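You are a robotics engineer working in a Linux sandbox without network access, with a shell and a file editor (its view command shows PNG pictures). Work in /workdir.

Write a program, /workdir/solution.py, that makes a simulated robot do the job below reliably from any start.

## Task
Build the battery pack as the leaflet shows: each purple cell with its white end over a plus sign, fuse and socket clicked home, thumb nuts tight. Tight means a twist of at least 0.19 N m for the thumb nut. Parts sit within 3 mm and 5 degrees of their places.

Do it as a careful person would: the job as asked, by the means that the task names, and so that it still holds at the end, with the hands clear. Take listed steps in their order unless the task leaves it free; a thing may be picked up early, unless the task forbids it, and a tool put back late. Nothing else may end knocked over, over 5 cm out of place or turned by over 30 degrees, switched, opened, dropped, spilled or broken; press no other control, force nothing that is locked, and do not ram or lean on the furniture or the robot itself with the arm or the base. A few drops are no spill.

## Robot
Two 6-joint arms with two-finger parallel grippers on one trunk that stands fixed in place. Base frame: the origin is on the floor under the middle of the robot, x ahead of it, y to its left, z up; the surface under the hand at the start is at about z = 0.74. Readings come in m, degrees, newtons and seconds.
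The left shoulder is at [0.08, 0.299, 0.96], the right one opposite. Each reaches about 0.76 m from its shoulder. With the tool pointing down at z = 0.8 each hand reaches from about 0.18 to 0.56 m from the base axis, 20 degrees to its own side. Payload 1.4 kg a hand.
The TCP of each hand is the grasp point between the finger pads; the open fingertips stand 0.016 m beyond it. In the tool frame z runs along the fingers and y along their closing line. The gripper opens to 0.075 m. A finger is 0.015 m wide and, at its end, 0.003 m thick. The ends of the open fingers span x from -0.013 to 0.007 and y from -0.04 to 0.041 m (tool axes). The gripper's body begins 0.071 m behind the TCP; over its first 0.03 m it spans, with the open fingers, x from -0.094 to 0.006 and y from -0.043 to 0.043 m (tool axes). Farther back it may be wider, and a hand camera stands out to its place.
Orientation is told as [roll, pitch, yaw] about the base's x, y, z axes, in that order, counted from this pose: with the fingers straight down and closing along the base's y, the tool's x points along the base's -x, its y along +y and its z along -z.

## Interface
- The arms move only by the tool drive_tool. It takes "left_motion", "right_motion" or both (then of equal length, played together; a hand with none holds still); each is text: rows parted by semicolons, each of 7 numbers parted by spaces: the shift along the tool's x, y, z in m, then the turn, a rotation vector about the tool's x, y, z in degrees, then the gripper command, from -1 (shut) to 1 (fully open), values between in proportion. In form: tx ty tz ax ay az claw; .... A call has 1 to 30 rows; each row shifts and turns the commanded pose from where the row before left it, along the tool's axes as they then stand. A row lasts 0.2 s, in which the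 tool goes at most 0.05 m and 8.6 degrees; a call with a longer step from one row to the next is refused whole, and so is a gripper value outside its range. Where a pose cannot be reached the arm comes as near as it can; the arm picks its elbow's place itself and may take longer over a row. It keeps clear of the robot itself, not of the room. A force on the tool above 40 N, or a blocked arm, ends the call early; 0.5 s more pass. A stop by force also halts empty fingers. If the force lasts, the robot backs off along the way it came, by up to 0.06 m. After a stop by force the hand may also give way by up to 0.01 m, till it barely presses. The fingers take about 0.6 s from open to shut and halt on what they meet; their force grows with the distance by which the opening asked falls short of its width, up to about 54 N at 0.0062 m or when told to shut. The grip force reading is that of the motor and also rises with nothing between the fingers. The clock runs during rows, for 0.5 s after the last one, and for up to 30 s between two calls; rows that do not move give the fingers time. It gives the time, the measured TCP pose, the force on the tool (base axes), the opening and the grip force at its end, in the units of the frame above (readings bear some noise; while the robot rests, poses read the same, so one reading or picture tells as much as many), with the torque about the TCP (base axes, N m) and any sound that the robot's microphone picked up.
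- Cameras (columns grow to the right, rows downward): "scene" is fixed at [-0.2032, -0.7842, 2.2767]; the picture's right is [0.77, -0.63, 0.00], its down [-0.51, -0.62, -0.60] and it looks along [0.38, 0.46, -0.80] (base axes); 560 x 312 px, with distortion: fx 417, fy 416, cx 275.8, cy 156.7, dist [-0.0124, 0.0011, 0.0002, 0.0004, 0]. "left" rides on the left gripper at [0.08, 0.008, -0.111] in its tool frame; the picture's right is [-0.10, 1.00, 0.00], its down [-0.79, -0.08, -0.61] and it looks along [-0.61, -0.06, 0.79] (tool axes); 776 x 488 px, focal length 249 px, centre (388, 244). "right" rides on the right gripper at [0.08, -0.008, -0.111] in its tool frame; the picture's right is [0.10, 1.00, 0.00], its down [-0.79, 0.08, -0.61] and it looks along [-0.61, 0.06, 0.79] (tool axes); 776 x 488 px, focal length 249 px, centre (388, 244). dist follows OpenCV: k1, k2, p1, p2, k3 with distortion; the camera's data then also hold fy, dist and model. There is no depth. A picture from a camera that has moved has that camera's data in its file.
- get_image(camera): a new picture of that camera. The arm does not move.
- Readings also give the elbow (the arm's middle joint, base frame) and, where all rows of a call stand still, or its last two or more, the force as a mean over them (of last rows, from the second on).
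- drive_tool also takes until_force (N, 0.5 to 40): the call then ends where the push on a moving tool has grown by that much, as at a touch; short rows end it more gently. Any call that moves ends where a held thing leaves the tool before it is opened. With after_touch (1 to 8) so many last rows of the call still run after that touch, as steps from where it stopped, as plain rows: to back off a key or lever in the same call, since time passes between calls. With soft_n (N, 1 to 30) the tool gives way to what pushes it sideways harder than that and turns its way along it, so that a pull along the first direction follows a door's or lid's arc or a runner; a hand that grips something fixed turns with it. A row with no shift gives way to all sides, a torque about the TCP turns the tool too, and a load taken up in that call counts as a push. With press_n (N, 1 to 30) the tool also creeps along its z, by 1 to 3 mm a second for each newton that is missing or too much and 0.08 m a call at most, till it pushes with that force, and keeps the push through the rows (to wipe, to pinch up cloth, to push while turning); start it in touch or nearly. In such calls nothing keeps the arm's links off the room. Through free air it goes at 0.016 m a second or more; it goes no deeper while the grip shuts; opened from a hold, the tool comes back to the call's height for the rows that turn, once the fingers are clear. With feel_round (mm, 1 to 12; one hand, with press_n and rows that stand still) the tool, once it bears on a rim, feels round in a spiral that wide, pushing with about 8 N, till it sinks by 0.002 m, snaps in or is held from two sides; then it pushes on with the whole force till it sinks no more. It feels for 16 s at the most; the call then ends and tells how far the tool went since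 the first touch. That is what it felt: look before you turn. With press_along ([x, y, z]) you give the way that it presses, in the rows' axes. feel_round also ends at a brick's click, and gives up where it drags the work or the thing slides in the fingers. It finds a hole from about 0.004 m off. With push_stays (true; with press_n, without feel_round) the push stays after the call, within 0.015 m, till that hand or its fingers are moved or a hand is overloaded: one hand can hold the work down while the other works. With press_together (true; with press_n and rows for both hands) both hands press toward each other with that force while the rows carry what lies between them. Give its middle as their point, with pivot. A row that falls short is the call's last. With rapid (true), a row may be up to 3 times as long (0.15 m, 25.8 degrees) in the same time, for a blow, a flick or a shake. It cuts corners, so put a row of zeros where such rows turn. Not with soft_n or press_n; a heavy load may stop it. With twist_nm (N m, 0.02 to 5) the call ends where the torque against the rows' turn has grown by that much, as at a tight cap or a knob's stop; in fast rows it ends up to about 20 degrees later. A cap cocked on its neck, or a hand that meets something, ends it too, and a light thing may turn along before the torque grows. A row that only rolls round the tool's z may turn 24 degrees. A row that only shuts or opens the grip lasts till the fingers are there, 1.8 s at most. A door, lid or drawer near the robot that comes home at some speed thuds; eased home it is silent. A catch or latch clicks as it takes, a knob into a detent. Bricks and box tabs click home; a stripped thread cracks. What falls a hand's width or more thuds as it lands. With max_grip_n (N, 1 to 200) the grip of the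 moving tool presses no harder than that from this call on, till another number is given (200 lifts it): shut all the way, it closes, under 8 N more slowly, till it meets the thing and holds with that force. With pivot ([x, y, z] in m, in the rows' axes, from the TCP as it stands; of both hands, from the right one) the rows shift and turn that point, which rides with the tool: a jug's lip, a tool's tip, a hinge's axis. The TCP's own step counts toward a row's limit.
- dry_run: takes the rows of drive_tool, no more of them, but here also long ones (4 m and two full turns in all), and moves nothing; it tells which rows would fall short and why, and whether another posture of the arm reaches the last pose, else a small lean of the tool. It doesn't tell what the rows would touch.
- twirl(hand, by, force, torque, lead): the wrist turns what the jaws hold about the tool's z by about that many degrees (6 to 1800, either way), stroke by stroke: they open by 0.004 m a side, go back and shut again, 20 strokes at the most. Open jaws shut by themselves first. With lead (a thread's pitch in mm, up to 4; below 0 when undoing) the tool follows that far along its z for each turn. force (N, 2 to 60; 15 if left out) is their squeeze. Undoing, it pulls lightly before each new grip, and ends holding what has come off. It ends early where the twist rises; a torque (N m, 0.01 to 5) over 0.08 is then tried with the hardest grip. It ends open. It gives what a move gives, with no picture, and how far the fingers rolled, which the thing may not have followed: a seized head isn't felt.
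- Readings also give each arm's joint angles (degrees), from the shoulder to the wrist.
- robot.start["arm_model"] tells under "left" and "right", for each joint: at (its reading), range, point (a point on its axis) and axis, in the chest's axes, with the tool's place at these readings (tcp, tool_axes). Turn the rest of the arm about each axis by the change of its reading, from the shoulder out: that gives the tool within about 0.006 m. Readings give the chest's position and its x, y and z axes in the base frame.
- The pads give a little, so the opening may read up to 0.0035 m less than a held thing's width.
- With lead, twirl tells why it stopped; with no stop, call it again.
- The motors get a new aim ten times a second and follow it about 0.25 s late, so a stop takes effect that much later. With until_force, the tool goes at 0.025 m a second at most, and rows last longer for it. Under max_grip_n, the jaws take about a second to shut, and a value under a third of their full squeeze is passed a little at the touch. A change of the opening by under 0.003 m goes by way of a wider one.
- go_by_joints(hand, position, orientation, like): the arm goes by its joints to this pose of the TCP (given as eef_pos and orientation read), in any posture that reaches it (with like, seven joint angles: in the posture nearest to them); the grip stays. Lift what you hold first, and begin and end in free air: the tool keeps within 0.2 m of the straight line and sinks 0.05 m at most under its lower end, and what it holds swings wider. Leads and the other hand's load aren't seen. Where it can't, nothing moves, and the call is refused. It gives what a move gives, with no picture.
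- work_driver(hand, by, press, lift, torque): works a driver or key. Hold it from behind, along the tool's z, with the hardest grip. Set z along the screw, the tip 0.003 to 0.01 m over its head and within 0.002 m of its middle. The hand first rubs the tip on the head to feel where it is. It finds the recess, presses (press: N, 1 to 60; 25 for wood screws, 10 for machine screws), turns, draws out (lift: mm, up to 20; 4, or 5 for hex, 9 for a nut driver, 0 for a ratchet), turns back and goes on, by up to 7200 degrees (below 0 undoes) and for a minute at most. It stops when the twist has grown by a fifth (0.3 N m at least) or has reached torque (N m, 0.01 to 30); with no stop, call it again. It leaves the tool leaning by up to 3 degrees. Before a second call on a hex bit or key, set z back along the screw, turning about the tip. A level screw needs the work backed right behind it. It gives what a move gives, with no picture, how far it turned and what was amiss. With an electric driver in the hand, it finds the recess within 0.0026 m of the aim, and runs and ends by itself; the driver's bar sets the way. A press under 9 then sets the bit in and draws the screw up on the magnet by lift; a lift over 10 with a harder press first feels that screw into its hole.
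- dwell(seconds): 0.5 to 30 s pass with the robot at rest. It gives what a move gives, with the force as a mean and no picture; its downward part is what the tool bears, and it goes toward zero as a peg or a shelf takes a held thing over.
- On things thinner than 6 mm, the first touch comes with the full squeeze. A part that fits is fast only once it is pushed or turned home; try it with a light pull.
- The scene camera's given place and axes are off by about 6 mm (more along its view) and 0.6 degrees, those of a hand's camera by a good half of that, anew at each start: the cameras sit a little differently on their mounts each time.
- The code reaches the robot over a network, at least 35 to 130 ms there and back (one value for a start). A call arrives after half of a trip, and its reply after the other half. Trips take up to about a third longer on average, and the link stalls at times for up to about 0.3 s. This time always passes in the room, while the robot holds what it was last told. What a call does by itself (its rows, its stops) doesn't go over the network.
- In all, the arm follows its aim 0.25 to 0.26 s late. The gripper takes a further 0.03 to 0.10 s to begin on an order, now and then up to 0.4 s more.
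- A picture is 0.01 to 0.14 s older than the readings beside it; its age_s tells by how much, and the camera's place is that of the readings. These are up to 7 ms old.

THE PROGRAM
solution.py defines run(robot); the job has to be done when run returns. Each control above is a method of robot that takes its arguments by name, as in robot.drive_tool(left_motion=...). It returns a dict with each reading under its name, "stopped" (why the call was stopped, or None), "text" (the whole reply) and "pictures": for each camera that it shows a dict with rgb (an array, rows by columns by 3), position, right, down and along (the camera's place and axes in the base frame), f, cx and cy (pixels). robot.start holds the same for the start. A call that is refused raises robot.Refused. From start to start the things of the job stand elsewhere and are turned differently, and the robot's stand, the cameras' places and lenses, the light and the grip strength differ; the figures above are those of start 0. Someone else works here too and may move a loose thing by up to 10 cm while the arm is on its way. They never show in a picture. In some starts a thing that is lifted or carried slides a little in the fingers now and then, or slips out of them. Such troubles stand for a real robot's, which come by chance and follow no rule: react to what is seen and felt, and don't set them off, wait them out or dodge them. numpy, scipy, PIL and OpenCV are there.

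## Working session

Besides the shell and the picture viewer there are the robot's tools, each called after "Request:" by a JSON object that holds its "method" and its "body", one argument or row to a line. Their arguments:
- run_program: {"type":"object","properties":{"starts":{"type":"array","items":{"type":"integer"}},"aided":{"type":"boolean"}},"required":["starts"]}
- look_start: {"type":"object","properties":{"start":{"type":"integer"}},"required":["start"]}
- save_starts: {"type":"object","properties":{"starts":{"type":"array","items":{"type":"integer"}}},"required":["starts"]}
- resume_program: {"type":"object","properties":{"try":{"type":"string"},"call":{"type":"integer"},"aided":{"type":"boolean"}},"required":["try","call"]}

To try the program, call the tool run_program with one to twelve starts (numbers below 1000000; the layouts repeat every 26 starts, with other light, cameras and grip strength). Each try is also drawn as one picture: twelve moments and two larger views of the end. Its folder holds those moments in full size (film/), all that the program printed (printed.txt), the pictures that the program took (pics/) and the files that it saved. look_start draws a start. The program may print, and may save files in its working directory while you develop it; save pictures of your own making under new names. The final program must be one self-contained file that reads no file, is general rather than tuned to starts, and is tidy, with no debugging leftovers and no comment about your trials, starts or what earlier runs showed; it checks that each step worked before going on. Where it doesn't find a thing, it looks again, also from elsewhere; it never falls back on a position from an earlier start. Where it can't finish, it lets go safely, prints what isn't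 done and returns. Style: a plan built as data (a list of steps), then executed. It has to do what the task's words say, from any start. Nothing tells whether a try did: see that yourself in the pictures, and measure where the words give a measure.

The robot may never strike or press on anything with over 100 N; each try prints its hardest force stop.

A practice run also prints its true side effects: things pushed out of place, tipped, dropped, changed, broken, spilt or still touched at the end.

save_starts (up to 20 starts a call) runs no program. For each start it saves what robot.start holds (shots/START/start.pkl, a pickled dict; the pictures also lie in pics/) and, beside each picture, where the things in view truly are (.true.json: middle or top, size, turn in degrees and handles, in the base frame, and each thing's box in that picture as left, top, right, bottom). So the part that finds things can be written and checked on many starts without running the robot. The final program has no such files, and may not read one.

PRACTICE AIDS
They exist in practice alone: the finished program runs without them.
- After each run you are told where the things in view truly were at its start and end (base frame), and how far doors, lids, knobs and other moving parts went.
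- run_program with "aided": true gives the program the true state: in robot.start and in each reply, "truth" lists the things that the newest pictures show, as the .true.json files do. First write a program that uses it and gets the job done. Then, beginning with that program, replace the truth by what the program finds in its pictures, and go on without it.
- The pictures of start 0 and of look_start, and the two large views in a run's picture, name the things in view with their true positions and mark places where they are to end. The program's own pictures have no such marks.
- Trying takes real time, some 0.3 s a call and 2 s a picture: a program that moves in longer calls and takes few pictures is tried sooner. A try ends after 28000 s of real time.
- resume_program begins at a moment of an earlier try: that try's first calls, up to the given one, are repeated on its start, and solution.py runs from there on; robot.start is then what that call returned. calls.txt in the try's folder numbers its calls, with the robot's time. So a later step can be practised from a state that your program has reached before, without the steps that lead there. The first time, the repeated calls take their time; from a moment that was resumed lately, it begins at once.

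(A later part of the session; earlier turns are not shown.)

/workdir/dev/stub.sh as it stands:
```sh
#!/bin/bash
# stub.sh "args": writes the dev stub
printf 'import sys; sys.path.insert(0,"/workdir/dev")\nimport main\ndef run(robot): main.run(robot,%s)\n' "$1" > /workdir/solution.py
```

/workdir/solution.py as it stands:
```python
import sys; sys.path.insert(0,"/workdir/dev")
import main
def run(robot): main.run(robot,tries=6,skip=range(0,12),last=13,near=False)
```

View /workdir/v/a.png

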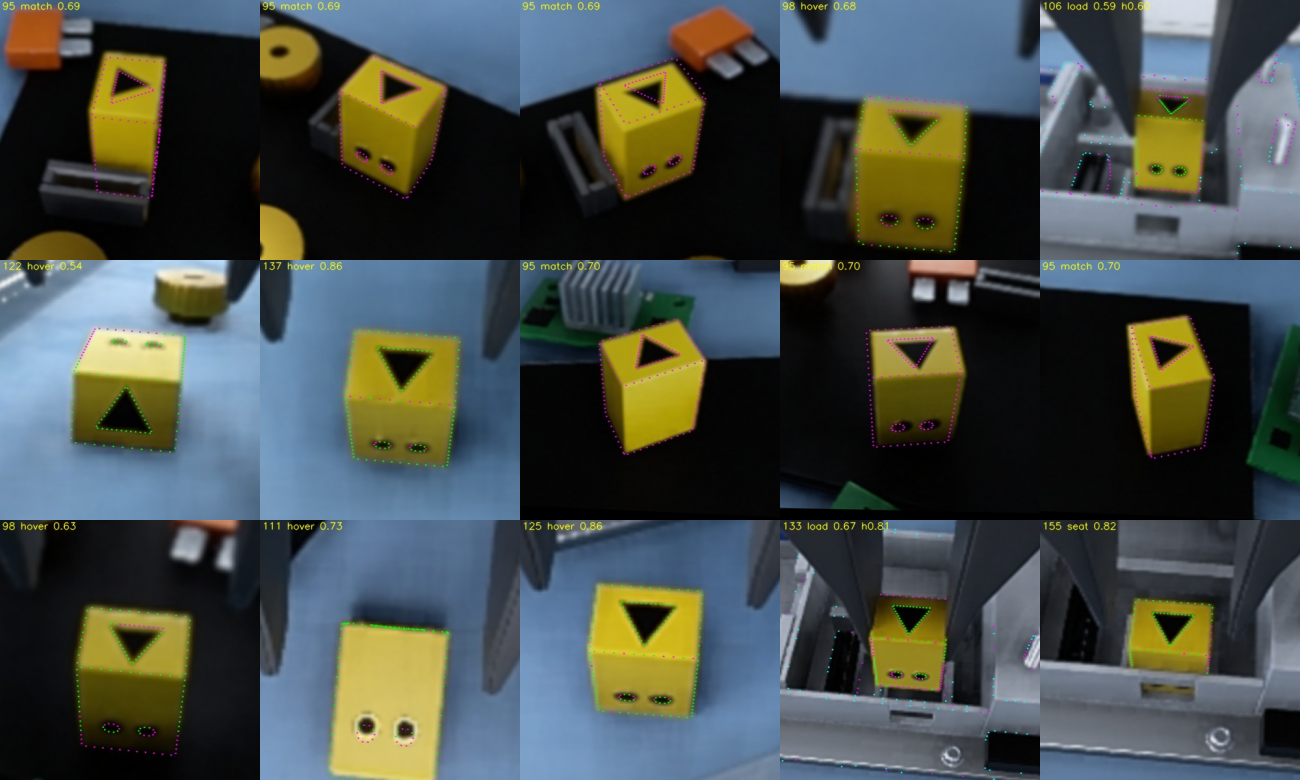

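```bash
cd /workdir/dev; sed -n 100,104p ../runs/040_start22/calls.txt | cut -c1-400; ls ../runs/040_start22/pics | head -5; cat build.py; cat src/j_plan.py
```

```text
100 191.6 s drive_tool
101 193.3 s drive_tool
102 194.3 s drive_tool
103 196.5 s drive_tool
104 199.9 s drive_tool
000_left.json
000_left.png
000_right.json
000_right.png
000_scene.json
"""python build.py [out]: concatenates src/a..l without the dev lines"""
import glob,re,sys
HEAD='''"""Builds the battery pack of the leaflet.

The hand cameras first survey the bench; their sightings of the housing calibrate both arms. Each part is then found
by fitting its shape to the pictures. The plan is a list of seats in the leaflet's order. For each, a grasp is chosen
(by way of a spare place if one grasp can't do it), the part is measured in the fingers, put in, and checked.
"""
'''
parts=[]
for f in sorted(glob.glob('/workdir/dev/src/?_*.py')):
    parts.append(''.join(l for l in open(f) if not l.rstrip().endswith('# dev')).strip('\n'))
s=HEAD+'\n'+'\n\n\n'.join(parts)+'\n'
s=re.sub(r'\n{4,}','\n\n\n',s)
open(sys.argv[1] if len(sys.argv)>1 else '/workdir/solution.py','w').write(s)
print(len(s.split('\n')),'lines; longest',max(map(len,s.split('\n'))))
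from i_survey import *  # dev

# ---------------------------------------------------------------- choosing grasps

TAKING_MARGINS = (7.0, 4.5, 2.5)
LEAVING_MARGINS = (4.0, 2.2, 1.3)
REGRASP_COST = 3.5
SQUEEZE_COST = 10.0
THIN = 6.0
LIFT, HOVER = 45.0, 30.0
# The fingers point down by at least this share of their length.
STEEPEST = 0.45
HAND_OUTPOSTS = np.vstack([grid((-5.5, 5.5), 0, TIP), grid(-98, (-45, 45), -54), grid(99, (-20, 20), -100)])
Grasps = collections.namedtuple("Grasps", "tools widths costs")


class Crowded(Trouble):
    """A thing can't be taken where it lies."""


def spread(a, b, points):
    """How far the points get apart at most, in two poses: along the bench, and in height."""
    apart = apply(a, points) - apply(b, points)
    return np.hypot(apart[:, 0], apart[:, 1]).max(), np.abs(apart[:, 2]).max()


def same_way_round(kind, at, like):
    """The pose, with a round thing turned about its axis to be most like the other pose."""
    if kind.spin is None:
        return at
    options = at @ turn(kind.spin, np.arange(0, 360, 0.5))
    return options[(options * like)[:, :3, :3].sum((1, 2)).argmax()]


@functools.lru_cache(maxsize=None)
def grasps_of(kind):
    """The ways to hold a kind of thing: tool poses in its frame, each with the width held and a cost."""
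    tilts = np.arange(0, 360, 5 if kind.size.max() < 40 else 7.5)
    corner = 4 * np.minimum(np.abs(np.sin(np.radians(tilts))), np.abs(np.cos(np.radians(tilts))))
    tools, widths, costs = [], [], []
    for (axis, width, depth, points, cost), sign, shallow in itertools.product(kind.holds, (1, -1), (0, 1.7)):
        y, z = sign * axis, np.roll(axis, 1)
        facing = pose(axes=np.array([np.cross(y, z), y, z]).T) @ turn(Y, tilts)
        facing[:, :3, 3] = facing[:, :3, 2] * (depth - shallow - corner - TIP)[:, None]
        hand = np.vstack([hand_points(width + 4)[::3, :3], grid(0, (-width / 2 - 3, width / 2 + 3), np.arange(-20, TIP, 2.5))])
        for point in points:
            own = shift(*point) @ facing
            inside = (hand @ own[:, :3, :3].transpose(0, 2, 1) + own[:, None, :3, 3]).reshape(-1, 3)
            own = own[kind.body.distance(inside).reshape(len(own), -1).min(1) > 1]
            off_middle = np.linalg.norm(point) / (0.3 * kind.size.max() + 10)
            tools.append(own)
            widths += [width] * len(own)
            costs += [0.5 * shallow + off_middle ** 2 + cost] * len(own)
    return Grasps(np.concatenate(tools), np.array(widths), np.array(costs))


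@functools.lru_cache(maxsize=None)
def lying_grasps(kind):
    """For each way that a thing can lie: which grasps keep the hand clear of the bench."""
    grasps = grasps_of(kind)
    tools = kind.all_rests[:, None] @ grasps.tools
    clear = tools[..., 2, 2] < -STEEPEST
    for width in set(grasps.widths):
        points, some = hand_points(width + 2 * TAKING_MARGINS[-1]), grasps.widths == width
        clear[:, some] &= (tools[:, some, 2, :3] @ points[:, :3].T + tools[:, some, 2, 3:] - points[:, 3]).min(-1) > 0.2
    return clear


@functools.lru_cache(maxsize=None)
def fingertip_grasps():
    """The ways to put the lowest edge of the shut fingertips on the origin."""
    turns = grid(range(-180, 180, 10), (0, 10, 20, 30, 40, 50, 56, 62), (0, -60, 60))
    tools = np.array([tool_pose((0, 0, 0), yaw, forward) @ turn(Z, roll) for yaw, forward, roll in turns])
    tools = np.array([tool @ shift(*np.clip(8 * tool[2, :2], -1, 1) * (5.5, 2.7), -TIP) for tool in tools])
    return Grasps(tools, np.zeros(len(tools)), np.abs(turns[:, 2]) / 60)


def away(tool):
    """The way up, per mm of height, that keeps each finger in its own plane and leads away from the stand."""
    body = apply(tool, HAND_HULL)
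    nearest = body[body[:, 2] < STAND_TOP, 0].min(initial=tool[0, 3] - 20)
    way = Z + X * np.clip((STAND_X + 30 - nearest) / 40, 0, 0.9)
    way -= tool[:3, 1] * (way @ tool[:3, 1])
    return way / max(way[2], 0.8 * np.linalg.norm(way))


def effort(scene, arm, tools):
    """What it costs to work with the tool there, and to see it; infinite where the arm can't, or can't lift from there."""
    def beyond(value, scale):
        return (np.maximum(value, 0) / scale) ** 2

    costs = np.full(tools.shape[:-2], np.inf, np.float32)
    lowest = (tools[..., 2, :3] @ HAND_OUTPOSTS.T).min(-1) + tools[..., 2, 3]
    possible = (tools[..., 2, 2] < -STEEPEST) & (lowest > 0.5)
    joints = arm.joints_for(tools[possible])
    reached = arm.model.slack(joints) > 2.5
    possible[possible], joints = reached, joints[reached]
    tools = tools[possible]
    room = np.minimum(arm.model.slack(joints), arm.model.slack(arm.joints_for(shift(z=LIFT) @ tools)) + 4)
    tilt = np.degrees(np.arccos(np.minimum(-tools[:, 2, 2], 1)))
    eyes, tips = (tools @ arm.mount)[:, :3, 3], (tools @ shift(z=TIP))[:, :3, 3]
    by_stand, near = np.full(len(tools), np.inf), tips[:, 0] < STAND_X + 150
    by_stand[near] = stand_room(arm, joints[near])
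    cost = (beyond(32 - joints[:, 2], 11) + beyond(14 - room, 9) + beyond(tilt, 45) + beyond(14 - by_stand, 6)
            + beyond(0.5 - unit(eyes - tips)[:, 2], 0.25) + np.minimum(beyond(behind_stand(eyes + 30 * Z, tips) + 10, 12), 12)
            + np.minimum(beyond(12 - scene.wrist_room(arm, joints), 8), 25))
    costs[possible] = np.where((room > 2.5) & (by_stand > 1), cost, np.inf)
    return costs


def crowding(room):
    return np.where(room > 0.2, (np.maximum(3 - room, 0) / 1.6) ** 2, np.inf)


class Station:
    """Poses in which a thing may be taken or left, and the cost of that by arm, pose and grasp.

    Till it has been checked, a cost counts only what is in the way of the fingers' corners.
    The things in `skip` aren't in the way, and all others are `leeway` mm farther off than they seem.
    `care` tells how much an awkward posture and a squeeze count."""

    def __init__(self, scene, arms, grasps, poses, costs, margins, skip=(), usable=None, leeway=0.0, care=1.0):
        self.scene, self.grasps, self.poses, self.margins = scene, grasps, np.array(poses), margins
        self.skip, self.leeway, self.care, self.checked = skip, leeway, care, {}
        self.costs = np.full((len(arms), len(poses), len(grasps.costs)), np.inf, np.float32)
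        for a, arm in enumerate(arms):
            chosen = np.arange(len(grasps.costs)) if usable is None else np.flatnonzero(usable[a])
            for p in np.array_split(np.arange(len(poses)), len(poses) * len(chosen) // 50000 + 1):
                tools = self.poses[p, None] @ grasps.tools[chosen]
                self.costs[a][np.ix_(p, chosen)] = care * effort(scene, arm, tools) + np.array(costs)[p, None]
        self.crowding = np.zeros(self.costs.shape[1:], np.float32)
        for width in set(grasps.widths) if usable is None else ():
            p, g = np.nonzero(np.isfinite(self.costs).any(0) & (grasps.widths == width))
            corners = hand_points(width + 2 * margins[-1])[-FINGER_CORNERS:]
            room = scene.clearance(self.poses[p] @ grasps.tools[g], corners, skip, 3) + leeway
            self.crowding[p, g] = np.where(room > -2, np.minimum(crowding(room), SQUEEZE_COST), np.inf)
        self.costs += self.crowding
        self.least = self.costs.min(1)

    def tightness(self, tool, width):
        """The cost of the things that crowd the hand at a grasp, and the opening at which it is least.

        At the worst, the hand makes do with less room than it should have."""
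        frames = np.array([shift(*height * away(tool)) @ tool for height in (0, 7, 16, 30)])
        widest, best = self.margins[0], (np.inf, width + 2 * self.margins[-1])
        for margin in np.minimum(self.margins, (FULL_GAP - width) / 2):
            points = hand_points(width + 2 * margin)
            room = self.scene.clearance(frames, points, self.skip, 4).min() + self.leeway
            best = min(best, (float(crowding(room)) + (widest - margin) ** 2 / widest / 4, width + 2 * margin))
            if room > 3 or room < -8:
                return best
        if best[0] == np.inf and room > -5:
            room = self.scene.clearance(frames, points * (1, 1, 1, 0.3), self.skip, 4).min() + self.leeway
            return self.care ** 2 * SQUEEZE_COST + float(crowding(room)), width + 2 * margin
        return best

    def check(self, p, g):
        """Counts in what crowds the hand. Tells whether that was new."""
        if (p, g) in self.checked:
            return False
        cost, self.checked[p, g] = self.tightness(self.poses[p] @ self.grasps.tools[g], self.grasps.widths[g])
        self.costs[:, p, g] += max(cost - self.crowding[p, g], 0) if cost < np.inf else cost
        self.least[:, g] = self.costs[:, :, g].min(1)
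        return True

    def check_best(self, a, g):
        """Checks poses till the best one for that arm and grasp is known. Tells whether anything was new."""
        fresh = False
        while np.isfinite(self.least[a, g]) and self.check(self.costs[a, :, g].argmin(), g):
            fresh = True
        return fresh


def cheapest(costs):
    return np.unravel_index(costs.argmin(), costs.shape)


def best_grasp(*stations, among=True):
    """The least cost of a grasp that suits all the stations, with its arm and number."""
    while True:
        costs = np.where(among, sum(station.least for station in stations) + stations[0].grasps.costs, np.inf)
        a, g = cheapest(costs)
        if costs[a, g] == np.inf or not any(station.check_best(a, g) for station in stations):
            return costs[a, g], a, g


def set_down(scene, thing):
    """A thing's pose, moved onto the ground if it is seen a little above or in it."""
    kind = thing.kind
    gap = apply(thing.pose, kind.body.corners)[:, 2].min() - scene.ground(thing.place)
    lowered = shift(z=-max(gap, -4)) @ thing.pose
    if gap < 0 or gap < 5.5 and lies_level(thing) and (gap < 2.5 or all(
            other.distance(apply(lowered, kind.skin[:, :3])).min() > -1 for other in scene.things if other is not thing)):
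        return lowered
    return thing.pose


def lies_on(scene, upper, lower):
    """Whether a thing may lie or lean on another one that is near it."""
    def propped(thing):
        gap = apply(thing.pose, thing.kind.body.corners)[:, 2].min() - scene.ground(thing.place)
        return gap > 8 or not lies_level(thing, 0.09)

    return propped(upper) and (upper.place[2] > lower.place[2] + 4 or not propped(lower))


class Source(Station):
    """The ways to take a thing. Fingers that close on it askew turn it on the bench, or tip a plate.

    A grasp costs more if the thing would be hidden from the camera; after a failure, if it is like those tried."""

    def __init__(self, scene, arms, thing):
        kind, self.thing, self.eye = thing.kind, thing, arms[0].mount[:3, 3]
        thing.pose = set_down(scene, thing)
        hemmed_in = any(other.kind in (CASE, TRAY) and other.distance([thing.place * [1, 1, 0] + 3 * Z])[0] < 2
                        for other in scene.things)
        if kind in PLATES:
            angles = np.arange(-35, 36, 7)
            skewed = thing.pose @ shift(z=12) @ turn(Y, angles) @ shift(z=-12)
        else:
            angles = np.zeros(1) if kind is NUT or hemmed_in or kind.size.max() > 100 else np.arange(-24, 25, 12)
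            skewed = shift(*thing.place) @ turn(Z, angles) @ shift(*-thing.place) @ thing.pose
        spins = np.array([UPRIGHT]) if kind.spin is None else kind.twins
        self.skews = np.repeat(angles, len(spins))
        super().__init__(scene, arms, grasps_of(kind), (skewed[:, None] @ spins).reshape(-1, 4, 4),
                         (self.skews / 10) ** 2 + np.abs(self.skews) / 10, TAKING_MARGINS, [thing])
        if kind in PLATES:
            self.costs[:, np.outer(self.skews != 0, self.grasps.widths > THIN)] = np.inf
        if thing.failures:
            self.costs += thing.failures * np.random.default_rng(thing.failures).random(len(self.grasps.costs))
            for tool in thing.tried:
                likeness = np.einsum("pij,gjk,ik->pg", self.poses[:, :3, :3], self.grasps.tools[:, :3, :3], tool[:3, :3])
                self.costs += 1.5 * np.maximum(likeness - 2, 0)
        self.least = self.costs.min(1)

    def tightness(self, tool, width):
        cost, opening = super().tightness(tool, width)
        sight = np.linspace(apply(tool, (0, 0, TIP - 8)), apply(tool, self.eye) + HOVER * away(tool), 60)[4:]
        return cost + 4 * (self.scene.clearance(UPRIGHT, np.c_[sight, np.zeros(56)], [self.thing], 2)[0] < 1), opening

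    def check(self, p, g):
        self.skip = () if self.skews[p] else [self.thing]
        return super().check(p, g)


class Target(Station):
    """The ways to leave a thing in its seat. A grasp costs more if it suits none of the better ways in."""

    def __init__(self, scene, arms, grasps, seat, skip, leeway=0.0):
        super().__init__(scene, arms, grasps, *seat.options(), LEAVING_MARGINS, skip, None, leeway, 2.0 if seat.push else 1.0)
        self.seat = seat
        if len(seat.ways) > 1:
            starts = np.array([[seat.stops(at, way[:1])[0] for at in self.poses] for way in seat.ways])
            handicaps = np.array([[seat.handicap(way)] for way in seat.ways])
            for arm, costs in zip(arms, self.costs):
                p, g = np.nonzero(np.isfinite(costs))
                efforts = effort(scene, arm, starts[:, p] @ grasps.tools[g]) / 2
                efforts[-1] = np.minimum(efforts[-1], 10)
                costs[p, g] += (efforts + handicaps).min(0)
            self.least = self.costs.min(1)


class Move:
    """An arm takes a thing and leaves it: in its seat or, if that can't be done with one grasp, at a spare place."""

    def __init__(self, arms, source, a, g, spare=None):
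        p = source.costs[a, :, g].argmin()
        self.arm, self.thing, self.spare = arms[a], source.thing, spare
        self.grasp, self.width, self.opening = source.grasps.tools[g], source.grasps.widths[g], source.checked[p, g]
        self.turned, self.askew = inv(self.thing.pose) @ source.poses[p], source.skews[p] != 0
        log("  move", self.thing.kind.name, self.thing.place.round(), self.arm.side, "w", self.width, "open", self.opening, "skew", source.skews[p], "cost", source.least[a, g], "joints", self.arm.joints_for(source.poses[p] @ self.grasp).round(), "direct" if spare is None else spare[:3, 3].round())  # dev


def spare_places(scene, thing, now, near, count=800):
    """Poses on bare bench, clear of all things, in which the thing can be left; and their costs.

    In most it lies at rest. In some it is tipped, much as it is now or nearly upright, and will tumble over."""
    kind, random = thing.kind, np.random.default_rng(len(scene.things) + int(thing.place[0]))
    cells = np.argwhere(scene.bare > 16) * scene.area.step + scene.area.low
    cells = cells[(cells[:, 0] < 600) & (np.linalg.norm(cells - near[:2], axis=1) < 450)]
    tips = turn(np.eye(3)[kind.size.argmax()], np.array([-22, 22]))
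    ways, others = np.r_[kind.all_rests, now @ tips, tips @ tips, [now]], len(kind.all_rests) - 1
    ways[:, :2, 3], ways[:, 2, 3] = 0, -(ways[:, 2, :3] @ kind.body.corners.T).min(1)
    chosen = random.choice(len(ways), 6 * count, p=unit(np.r_[3.0, np.ones(others), np.full(4, 0.6), 0.9]) ** 2)
    poses = turn(Z, random.uniform(0, 360, len(chosen))) @ ways[chosen]
    poses[:, :2, 3] += random.choice(np.vstack([cells, thing.place[:2]]), len(chosen))
    corners = np.c_[grid(*kind.body.bounds.T), np.zeros(8)]
    skin = np.vstack([corners, kind.skin[::len(kind.skin) // 25 + 1]])
    world = skin[:, :3] @ poses[:, :3, :3].transpose(0, 2, 1) + poses[:, None, :3, 3]
    good = np.flatnonzero(scene.bare[scene.area.cells(world)].min(1) > 8)
    for other in scene.things:
        if other is not thing:
            good = good[other.distance(world[good].reshape(-1, 3)).reshape(-1, len(skin)).min(1) > 16]
    good = good[:count]
    costs = np.r_[0, np.full(others, 2.5), 15, 15, 25, 25, 18][chosen[good]]
    return poses[good], costs + np.linalg.norm(poses[good, :2, 3] - near[:2], axis=1) / 500


def plan_relay(scene, arms, source, target, limit):
    """A move to a spare place from which the thing gets on to the target, if there is one that costs less than the limit.

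    Where no place leads there, one that turns the thing the right way up will do."""
    thing, grasps, seat = source.thing, source.grasps, target and target.seat
    poses, costs = spare_places(scene, thing, thing.pose, (thing.place + seat.place) / 2 if seat else thing.place)
    usable = source.least + grasps.costs < best_grasp(source)[0] + 1
    for station, lying in itertools.product(filter(None, (source, target)), lying_grasps(thing.kind)):
        least = best_grasp(station, among=lying)[0]
        usable |= lying & (station.least + grasps.costs < least + 5)
    if not (len(poses) and usable.any()):
        return None
    spare, some = Station(scene, arms, grasps, poses, costs, TAKING_MARGINS, [thing], usable), np.flatnonzero(usable.any(0))
    tipped = np.linalg.norm(poses[:, 2, :3] - (seat.pose if seat else thing.kind.rests[0])[2, :3], axis=1)
    while True:
        there = spare.costs[..., some] + (source.least + grasps.costs)[:, None, some]
        onward = spare.costs[..., some] + ((target.least if seat else 0 * usable) + grasps.costs)[:, None, some]
        costs = there.min((0, 2)) + np.minimum(onward.min((0, 2)), 40 + 20 * tipped) + REGRASP_COST
        p = costs.argmin()
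        if costs[p] >= limit:
            return None
        (a1, g1), (a2, g2) = ((a, some[g]) for a, g in (cheapest(there[:, p]), cheapest(onward[:, p])))
        goes_on = seat and np.isfinite(onward[a2, p].min())
        if not (source.check_best(a1, g1) or spare.check(p, g1)
                or goes_on and (target.check_best(a2, g2) or spare.check(p, g2))):
            log("  relay", costs[p], "then", arms[a2].side, spare.costs[a2, p, g2], "usable", len(some))  # dev
            return Move(arms, source, a1, g1, poses[p])


def plan_perch(scene, arms, source, housing):
    """A plate that lies flat can't be taken by its edge. This move lays it across the walls, where fingers get under it."""
    kind, grasps = source.thing.kind, source.grasps
    poses = [housing @ shift(x, -95, 32.3) @ turn(Z, yaw) @ turn(Y, 90) for x in (-25, 25) for yaw in (80, 100, 260, 280)]
    costs = [best_grasp(Source(scene, arms, Thing(kind, at)), among=grasps.widths < THIN)[0] for at in poses]
    perch = Station(scene, arms, grasps, np.concatenate(np.array(poses)[:, None] @ kind.twins),
                    np.repeat(costs, len(kind.twins)), LEAVING_MARGINS, [source.thing], leeway=0.7)
    cost, a, g = best_grasp(source, perch)
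    log("  perch", cost, np.round(costs, 1).tolist())  # dev
    return cost < np.inf and Move(arms, source, a, g, perch.poses[perch.costs[a, :, g].argmin()])


def plan_move(scene, arms, things, seat=None):
    """The next move that takes one of the things toward the seat; without a seat, one out of the way."""
    kind, sources, direct = things[0].kind, [], (np.inf,)
    target = seat and Target(scene, arms, grasps_of(kind), seat, things)
    last = best_grasp(target)[0] if seat else 0.0
    if last == np.inf:
        raise Trouble("no hand can leave the %s in its place" % kind.name)
    for thing in things:
        sources.append(Source(scene, arms, thing))
        if seat:
            direct = min(direct, (*best_grasp(sources[-1], target), sources[-1]), key=lambda option: option[0])
        if direct[0] < last + 1.5:
            break
    first, source = min(((best_grasp(source)[0], source) for source in sources), key=lambda option: option[0])
    log("  plan first", first, "last", last, "direct", direct[0])  # dev
    if first == np.inf:
        raise Crowded("no hand can take the %s" % kind.name)
    flat = seat and kind in PLATES and best_grasp(source, among=source.grasps.widths < THIN)[0] == np.inf
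    relay = (flat and plan_perch(scene, arms, source, seat.housing)
             or direct[0] > first + last + REGRASP_COST and plan_relay(scene, arms, source, target, direct[0]))
    if not relay and direct[0] == np.inf:
        raise Trouble("no grasp takes the %s to its place" % kind.name)
    return relay or Move(arms, direct[3], *direct[1:3])


class Seat:
    """Where a part belongs, and how it gets there.

    entry: the height over the seat from which it can touch the housing. throat: the height below which nothing
    can hold it up any more. drops: where it may be let go, as (y, z) from the seat. leans: the angles by which
    its far side may then be up, about the pivot. ways: each lists stops on the way in, as (x, y, z, degrees
    about x, degrees about y) from the seat; some lie beyond a wall, which then guides the part.
    jam: how far short of its last stop it may be held up. wiggles: how widely it is then moved round, try by try.
    righting: the height at which it is pushed upright, if it would stay leaning.
    push: the force with which it is felt in; without one it is lowered. snaps: it has to click home.
    slim: it can slide off beside its holder, along y. thread: how far it is then screwed down."""

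    def __init__(self, housing, name, kind, place, yaw=0.0, entry=15.0, throat=5.0, drops=((0, 0),), leans=(0,),
                 pivot=(0, 0, 0), ways=(), jam=4.5, wiggles=(3.5, 5.5), righting=0.0, push=0.0,
                 snaps=False, slim=False, thread=0.0):
        self.name, self.kind, self.pose = name, kind, housing @ shift(*place) @ turn(Z, yaw)
        self.housing, self.place, self.axes = housing, self.pose[:3, 3], housing[:3, :3]
        self.entry, self.throat, self.drops, self.leans, self.pivot = entry, throat, drops, leans, np.array(pivot, float)
        self.ways, self.failed = (*ways, ((0, 0, entry + 5, 0, 0), (0, 0, 0, 0, 0))), []
        self.jam, self.wiggles, self.righting = jam, wiggles, righting
        self.push, self.snaps, self.slim, self.thread = push, snaps, slim, thread

    def handicap(self, way):
        """A way costs more each time that it has failed. The last one, straight down, is a makeshift."""
        return 4.0 * self.failed.count(way) + 7.0 * (way is self.ways[-1])

    @property
    def lenience(self):
        """After failures, a part that is lowered may seem so much higher than it should; the pictures may be off."""
        return 0.0 if self.push else 1.5 * min(len(self.failed), 2)

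    def options(self):
        """The poses in which the part may be let go, and their costs."""
        poses, costs = [], []
        for (aside, drop), lean in itertools.product(self.drops, self.leans):
            leaning = shift(*self.pivot) @ turn(Y, -lean) @ shift(*-self.pivot)
            poses.append(shift(*self.axes @ (0, aside, drop)) @ self.pose @ leaning @ self.kind.twins)
            costs += [abs(aside) / 4 + drop / 5 + (lean / 6) ** 2] * len(self.kind.twins)
        return np.concatenate(poses), costs

    def stops(self, release, way):
        """The part's poses on a way in, for one pose to let it go in. A way that has failed swings wider."""
        above, swing = release[2, 3] - self.place[2], 1.45 if way in self.failed else 1.0
        return np.array([nudged(release, np.r_[self.axes @ (swing * x, swing * y, max(z - above, 0)), self.axes[:, :2] @ np.radians(tips)])
                         for x, y, z, *tips in way])

    def home(self, at):
        """The seat's pose that is most like a pose of the part."""
        options = self.pose @ self.kind.twins
        return same_way_round(self.kind, options[np.linalg.norm(rotvec(options @ inv(at)), axis=1).argmin()], at)

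    def miss(self, at):
        """How far a pose of the part is from the seat at most: along the bench, and in height."""
        return spread(at, self.home(at), self.kind.body.corners)

    def holds(self, at):
        sideways, height = self.miss(at)
        return sideways < 5.5 and height < min(self.throat - 1, 2.6 + self.kind.size.max() / 65)
```

```bash
cd /workdir/dev; ./stub.sh "tries=8,loose=True"
```

```text
(no output)
```

Request:
{"method": "run_program", "body": {
  "starts": [29,31,32,33,34,35],
  "aided": true
}}

```text
start 29: the program ran to its end; ended at 2201 s after 1015 calls; force stops 0; side effects: none; picture: runs/041_start29/film.png
truly, at the start (base frame, m): battery cell middle [0.376, 0.351, 0.753], turned -87.0 degrees; battery cell middle [0.379, 0.309, 0.753], turned -87.0 degrees; battery cell middle [0.381, 0.267, 0.753], turned -87.0 degrees; battery cell middle [0.416, 0.195, 0.753], turned 7.0 degrees; battery cell middle [0.242, 0.368, 0.753], turned 55.0 degrees; battery cell middle [0.299, 0.305, 0.753], turned -87.0 degrees; battery cell middle [0.301, 0.263, 0.753], turned -87.0 degrees; battery cell middle [0.303, 0.221, 0.753], turned -87.0 degrees; contact plate middle [0.508, 0.275, 0.761], turned -92.0 degrees; contact plate middle [0.552, 0.274, 0.761], turned -92.0 degrees; control board middle [0.319, -0.403, 0.764], turned 111.0 degrees; hold-down bar middle [0.308, -0.349, 0.747], turned -78.0 degrees; pack lid middle [0.308, -0.058, 0.759], turned -79.0 degrees; fuse middle [0.465, -0.318, 0.75], turned -116.0 degrees; output socket middle [0.496, -0.38, 0.762], turned 0.0 degrees; thumb nut middle [0.437, -0.226, 0.747], turned -175.0 degrees
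truly, at the end (base frame, m): battery cell middle [0.469, -0.004, 0.759], turned -90.0 degrees; battery cell middle [0.469, -0.048, 0.759], turned 90.0 degrees; battery cell middle [0.468, 0.062, 0.759], turned -90.0 degrees; battery cell middle [0.468, 0.085, 0.759], turned -90.0 degrees; battery cell middle [0.468, -0.07, 0.759], turned -88.0 degrees; battery cell middle [0.468, 0.017, 0.759], turned 90.0 degrees; battery cell middle [0.468, 0.04, 0.759], turned 90.0 degrees; battery cell middle [0.468, -0.027, 0.759], turned -90.0 degrees; contact plate middle [0.431, 0.006, 0.766], turned 90.0 degrees; contact plate middle [0.504, 0.006, 0.766], turned -90.0 degrees; control board middle [0.263, -0.409, 0.75], turned 108.0 degrees; hold-down bar middle [0.47, 0.015, 0.787], turned 91.0 degrees; pack lid middle [0.241, -0.198, 0.759], turned -96.0 degrees; fuse middle [0.465, -0.318, 0.75], turned -116.0 degrees; output socket middle [0.496, -0.38, 0.762], turned 0.0 degrees; thumb nut middle [0.437, -0.226, 0.747], turned -175.0 degrees
bar: the bar does not sit in its place
bar: the bar can't be reached
bar: the fingers did not get hold of the bar
bar: no finger gets at the bar
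bar: the fingers did not get hold of the bar
bar: the fingers did not get hold of the bar
bar: the fingers did not get hold of the bar
bar: the bar is not where it was
STUCK the bar could not be put in
done

start 31: the program ran to its end; ended at 1663 s after 816 calls; force stops 0; side effects: none; picture: runs/041_start31/film.png
truly, at the start (base frame, m): battery cell middle [0.321, 0.379, 0.753], turned -82.0 degrees; battery cell middle [0.326, 0.338, 0.753], turned -82.0 degrees; battery cell middle [0.332, 0.296, 0.753], turned -82.0 degrees; battery cell middle [0.335, 0.096, 0.749], turned -163.0 degrees; battery cell middle [0.238, 0.393, 0.753], turned -19.0 degrees; battery cell middle [0.247, 0.326, 0.753], turned -82.0 degrees; battery cell middle [0.253, 0.285, 0.753], turned -82.0 degrees; battery cell middle [0.259, 0.243, 0.753], turned -82.0 degrees; contact plate middle [0.488, 0.329, 0.761], turned -95.0 degrees; contact plate middle [0.532, 0.325, 0.761], turned -95.0 degrees; control board middle [0.176, -0.157, 0.75], turned 80.0 degrees; hold-down bar middle [0.252, -0.315, 0.747], turned -98.0 degrees; pack lid middle [0.258, 0.017, 0.759], turned -90.0 degrees; fuse middle [0.438, -0.271, 0.75], turned -15.0 degrees; output socket middle [0.456, -0.392, 0.762], turned -22.0 degrees; thumb nut middle [0.396, -0.184, 0.748], turned 125.0 degrees
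truly, at the end (base frame, m): battery cell middle [0.419, 0.069, 0.759], turned 90.0 degrees; battery cell middle [0.418, 0.002, 0.759], turned 90.0 degrees; battery cell middle [0.418, 0.112, 0.759], turned -90.0 degrees; battery cell middle [0.418, -0.02, 0.759], turned 90.0 degrees; battery cell middle [0.418, 0.134, 0.759], turned -90.0 degrees; battery cell middle [0.42, 0.046, 0.759], turned -90.0 degrees; battery cell middle [0.418, 0.024, 0.759], turned -90.0 degrees; battery cell middle [0.418, 0.09, 0.759], turned 90.0 degrees; contact plate middle [0.383, 0.057, 0.766], turned 90.0 degrees; contact plate middle [0.455, 0.057, 0.766], turned 90.0 degrees; control board middle [0.437, -0.077, 0.772], turned -90.0 degrees; hold-down bar middle [0.419, 0.059, 0.776], turned -90.0 degrees; pack lid middle [0.419, 0.017, 0.791], turned -90.0 degrees; fuse middle [0.397, -0.057, 0.767], turned 90.0 degrees; output socket middle [0.387, -0.086, 0.766], turned -90.0 degrees; thumb nut middle [0.445, 0.16, 0.801], turned -167.0 degrees
thumb nut 3: the right arm was stopped on its way: stopped in row 10 (right hand): the held thing left the tool; the commanded pose is now the measured one
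done

start 32: the program ran to its end; ended at 1889 s after 900 calls; force stops 0; side effects: none; picture: runs/041_start32/film.png
truly, at the start (base frame, m): battery cell middle [0.373, 0.435, 0.753], turned -90.0 degrees; battery cell middle [0.373, 0.393, 0.753], turned -90.0 degrees; battery cell middle [0.373, 0.351, 0.753], turned -90.0 degrees; battery cell middle [0.412, 0.264, 0.749], turned 94.0 degrees; battery cell middle [0.291, 0.459, 0.753], turned 32.0 degrees; battery cell middle [0.293, 0.393, 0.753], turned -90.0 degrees; battery cell middle [0.293, 0.351, 0.753], turned -90.0 degrees; battery cell middle [0.235, 0.258, 0.749], turned 117.0 degrees; contact plate middle [0.52, 0.361, 0.761], turned -72.0 degrees; contact plate middle [0.561, 0.374, 0.761], turned -72.0 degrees; control board middle [0.337, -0.162, 0.762], turned 49.0 degrees; hold-down bar middle [0.32, -0.202, 0.747], turned 90.0 degrees; pack lid middle [0.346, 0.073, 0.759], turned -84.0 degrees; fuse middle [0.495, -0.239, 0.75], turned -38.0 degrees; output socket middle [0.634, -0.359, 0.756], turned -55.0 degrees; thumb nut middle [0.546, -0.3, 0.753], turned -165.0 degrees
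truly, at the end (base frame, m): battery cell middle [0.468, 0.095, 0.759], turned -90.0 degrees; battery cell middle [0.469, 0.074, 0.759], turned -90.0 degrees; battery cell middle [0.469, 0.162, 0.759], turned -90.0 degrees; battery cell middle [0.468, 0.03, 0.759], turned 90.0 degrees; battery cell middle [0.469, 0.185, 0.759], turned -90.0 degrees; battery cell middle [0.468, 0.117, 0.759], turned 90.0 degrees; battery cell middle [0.468, 0.14, 0.759], turned 90.0 degrees; battery cell middle [0.468, 0.052, 0.759], turned 90.0 degrees; contact plate middle [0.432, 0.107, 0.766], turned 90.0 degrees; contact plate middle [0.504, 0.107, 0.766], turned 90.0 degrees; control board middle [0.486, -0.027, 0.772], turned -90.0 degrees; hold-down bar middle [0.467, 0.109, 0.776], turned 90.0 degrees; pack lid middle [0.467, 0.068, 0.791], turned -90.0 degrees; fuse middle [0.446, -0.007, 0.767], turned 90.0 degrees; output socket middle [0.437, -0.036, 0.766], turned -90.0 degrees; thumb nut middle [0.441, -0.076, 0.801], turned 135.0 degrees
bar: the board is not where it was
done

start 33: the program ran to its end; ended at 1630 s after 815 calls; force stops 0; side effects: none; picture: runs/041_start33/film.png
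truly, at the start (base frame, m): battery cell middle [0.408, 0.228, 0.753], turned 89.0 degrees; battery cell middle [0.382, 0.186, 0.753], turned -92.0 degrees; battery cell middle [0.38, 0.144, 0.753], turned -92.0 degrees; battery cell middle [0.379, 0.102, 0.753], turned -92.0 degrees; battery cell middle [0.214, 0.241, 0.749], turned -167.0 degrees; battery cell middle [0.302, 0.188, 0.753], turned -92.0 degrees; battery cell middle [0.3, 0.146, 0.753], turned -92.0 degrees; battery cell middle [0.299, 0.104, 0.753], turned -92.0 degrees; contact plate middle [0.493, 0.175, 0.761], turned -100.0 degrees; contact plate middle [0.536, 0.167, 0.761], turned -100.0 degrees; control board middle [0.575, -0.526, 0.75], turned 125.0 degrees; hold-down bar middle [0.274, -0.416, 0.747], turned 81.0 degrees; pack lid middle [0.332, -0.112, 0.759], turned -90.0 degrees; fuse middle [0.475, -0.485, 0.75], turned 95.0 degrees; output socket middle [0.61, -0.609, 0.756], turned -57.0 degrees; thumb nut middle [0.44, -0.315, 0.748], turned 19.0 degrees
truly, at the end (base frame, m): battery cell middle [0.469, -0.148, 0.759], turned 90.0 degrees; battery cell middle [0.47, -0.104, 0.759], turned -90.0 degrees; battery cell middle [0.469, -0.037, 0.759], turned -90.0 degrees; battery cell middle [0.468, -0.016, 0.759], turned -90.0 degrees; battery cell middle [0.469, -0.06, 0.759], turned 90.0 degrees; battery cell middle [0.468, -0.082, 0.759], turned 90.0 degrees; battery cell middle [0.468, -0.126, 0.759], turned -90.0 degrees; battery cell middle [0.47, -0.171, 0.759], turned 90.0 degrees; contact plate middle [0.433, -0.093, 0.766], turned -90.0 degrees; contact plate middle [0.505, -0.093, 0.766], turned -90.0 degrees; control board middle [0.487, -0.227, 0.772], turned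 -90.0 degrees; hold-down bar middle [0.469, -0.091, 0.776], turned -90.0 degrees; pack lid middle [0.468, -0.132, 0.791], turned -90.0 degrees; fuse middle [0.446, -0.207, 0.767], turned 90.0 degrees; output socket middle [0.438, -0.236, 0.766], turned -90.0 degrees; thumb nut middle [0.495, 0.01, 0.801], turned 36.0 degrees
cell 4: the cell is not where it was
done

start 34: the program ran to its end; ended at 2363 s after 1107 calls; force stops 0; side effects: none; picture: runs/041_start34/film.png
truly, at the start (base frame, m): battery cell middle [0.385, 0.192, 0.753], turned -85.0 degrees; battery cell middle [0.389, 0.15, 0.753], turned -85.0 degrees; battery cell middle [0.393, 0.109, 0.753], turned -85.0 degrees; battery cell middle [0.397, 0.067, 0.753], turned -85.0 degrees; battery cell middle [0.26, 0.208, 0.753], turned 48.0 degrees; battery cell middle [0.309, 0.143, 0.753], turned -85.0 degrees; battery cell middle [0.313, 0.101, 0.753], turned -85.0 degrees; battery cell middle [0.317, 0.059, 0.753], turned -85.0 degrees; contact plate middle [0.496, 0.102, 0.761], turned -96.0 degrees; contact plate middle [0.54, 0.098, 0.761], turned -96.0 degrees; control board middle [0.562, -0.246, 0.75], turned 167.0 degrees; hold-down bar middle [0.339, -0.543, 0.747], turned 82.0 degrees; pack lid middle [0.328, -0.224, 0.759], turned -96.0 degrees; fuse middle [0.486, -0.482, 0.75], turned -95.0 degrees; output socket middle [0.621, -0.573, 0.756], turned -166.0 degrees; thumb nut middle [0.44, -0.607, 0.751], turned 38.0 degrees
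truly, at the end (base frame, m): battery cell middle [0.467, -0.154, 0.759], turned -90.0 degrees; battery cell middle [0.469, -0.198, 0.759], turned 90.0 degrees; battery cell middle [0.469, -0.087, 0.759], turned -90.0 degrees; battery cell middle [0.469, -0.22, 0.759], turned 90.0 degrees; battery cell middle [0.469, -0.109, 0.759], turned 90.0 degrees; battery cell middle [0.47, -0.132, 0.759], turned 90.0 degrees; battery cell middle [0.469, -0.176, 0.759], turned -90.0 degrees; contact plate middle [0.432, -0.142, 0.766], turned -90.0 degrees; contact plate middle [0.505, -0.143, 0.766], turned -90.0 degrees; control board middle [0.486, -0.277, 0.772], turned -90.0 degrees; hold-down bar middle [0.468, -0.141, 0.776], turned -90.0 degrees; pack lid middle [0.468, -0.183, 0.791], turned -90.0 degrees; fuse middle [0.446, -0.257, 0.767], turned 90.0 degrees; output socket middle [0.437, -0.286, 0.766], turned -90.0 degrees; thumb nut middle [0.441, -0.04, 0.801], turned 113.0 degrees; thumb nut middle [0.495, -0.04, 0.801], turned 16.0 degrees
socket: the socket can't be set down as it is held
thumb nut 2: the right arm was stopped on its way: stopped in row 10 (right hand): the held thing left the tool; the commanded pose is now the measured one
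thumb nut 2: the thumb nut 2 does not go in
done

start 35: the program ran to its end; ended at 2223 s after 1075 calls; force stops 2, the hardest at 40 N; side effects: none; picture: runs/041_start35/film.png
truly, at the start (base frame, m): battery cell middle [0.465, 0.318, 0.753], turned -12.0 degrees; battery cell middle [0.439, 0.248, 0.753], turned -92.0 degrees; battery cell middle [0.438, 0.206, 0.753], turned -92.0 degrees; battery cell middle [0.427, 0.065, 0.749], turned -149.0 degrees; battery cell middle [0.284, 0.3, 0.749], turned 179.0 degrees; battery cell middle [0.36, 0.251, 0.753], turned -92.0 degrees; battery cell middle [0.358, 0.209, 0.753], turned -92.0 degrees; battery cell middle [0.357, 0.167, 0.753], turned -92.0 degrees; contact plate middle [0.546, 0.211, 0.761], turned -86.0 degrees; contact plate middle [0.59, 0.214, 0.761], turned -86.0 degrees; control board middle [0.348, -0.452, 0.759], turned 93.0 degrees; hold-down bar middle [0.323, -0.389, 0.747], turned 93.0 degrees; pack lid middle [0.327, -0.071, 0.759], turned -84.0 degrees; fuse middle [0.533, -0.381, 0.75], turned -12.0 degrees; output socket middle [0.556, -0.43, 0.762], turned -5.0 degrees; thumb nut middle [0.438, -0.252, 0.747], turned -70.0 degrees
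truly, at the end (base frame, m): battery cell middle [0.519, 0.035, 0.759], turned -90.0 degrees; battery cell middle [0.52, -0.032, 0.759], turned 90.0 degrees; battery cell middle [0.518, 0.013, 0.759], turned -90.0 degrees; battery cell middle [0.518, -0.12, 0.759], turned 90.0 degrees; battery cell middle [0.519, -0.009, 0.759], turned 90.0 degrees; battery cell middle [0.517, -0.054, 0.759], turned -90.0 degrees; battery cell middle [0.519, -0.076, 0.759], turned -90.0 degrees; battery cell middle [0.519, -0.098, 0.759], turned 90.0 degrees; contact plate middle [0.482, -0.043, 0.766], turned -90.0 degrees; contact plate middle [0.555, -0.043, 0.766], turned -90.0 degrees; control board middle [0.536, -0.176, 0.772], turned -90.0 degrees; hold-down bar middle [0.519, -0.041, 0.776], turned -90.0 degrees; pack lid middle [0.518, -0.083, 0.791], turned -90.0 degrees; fuse middle [0.496, -0.157, 0.767], turned 90.0 degrees; output socket middle [0.486, -0.186, 0.766], turned -91.0 degrees; thumb nut middle [0.491, -0.226, 0.801], turned -103.0 degrees
bar: the hand met something: stopped in row 6 (right hand): the force on the tool passed its limit at 40 N (the readings are from after the stop); the commanded pose is now the measured one
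bar: the fingers did not get hold of the bar
bar: the hand met something: stopped in row 1 (right hand): the held thing left the tool; the commanded pose is now the measured one
bar: the bar does not sit in its place
thumb nut 4: the fingers don't get round the nut
done
```

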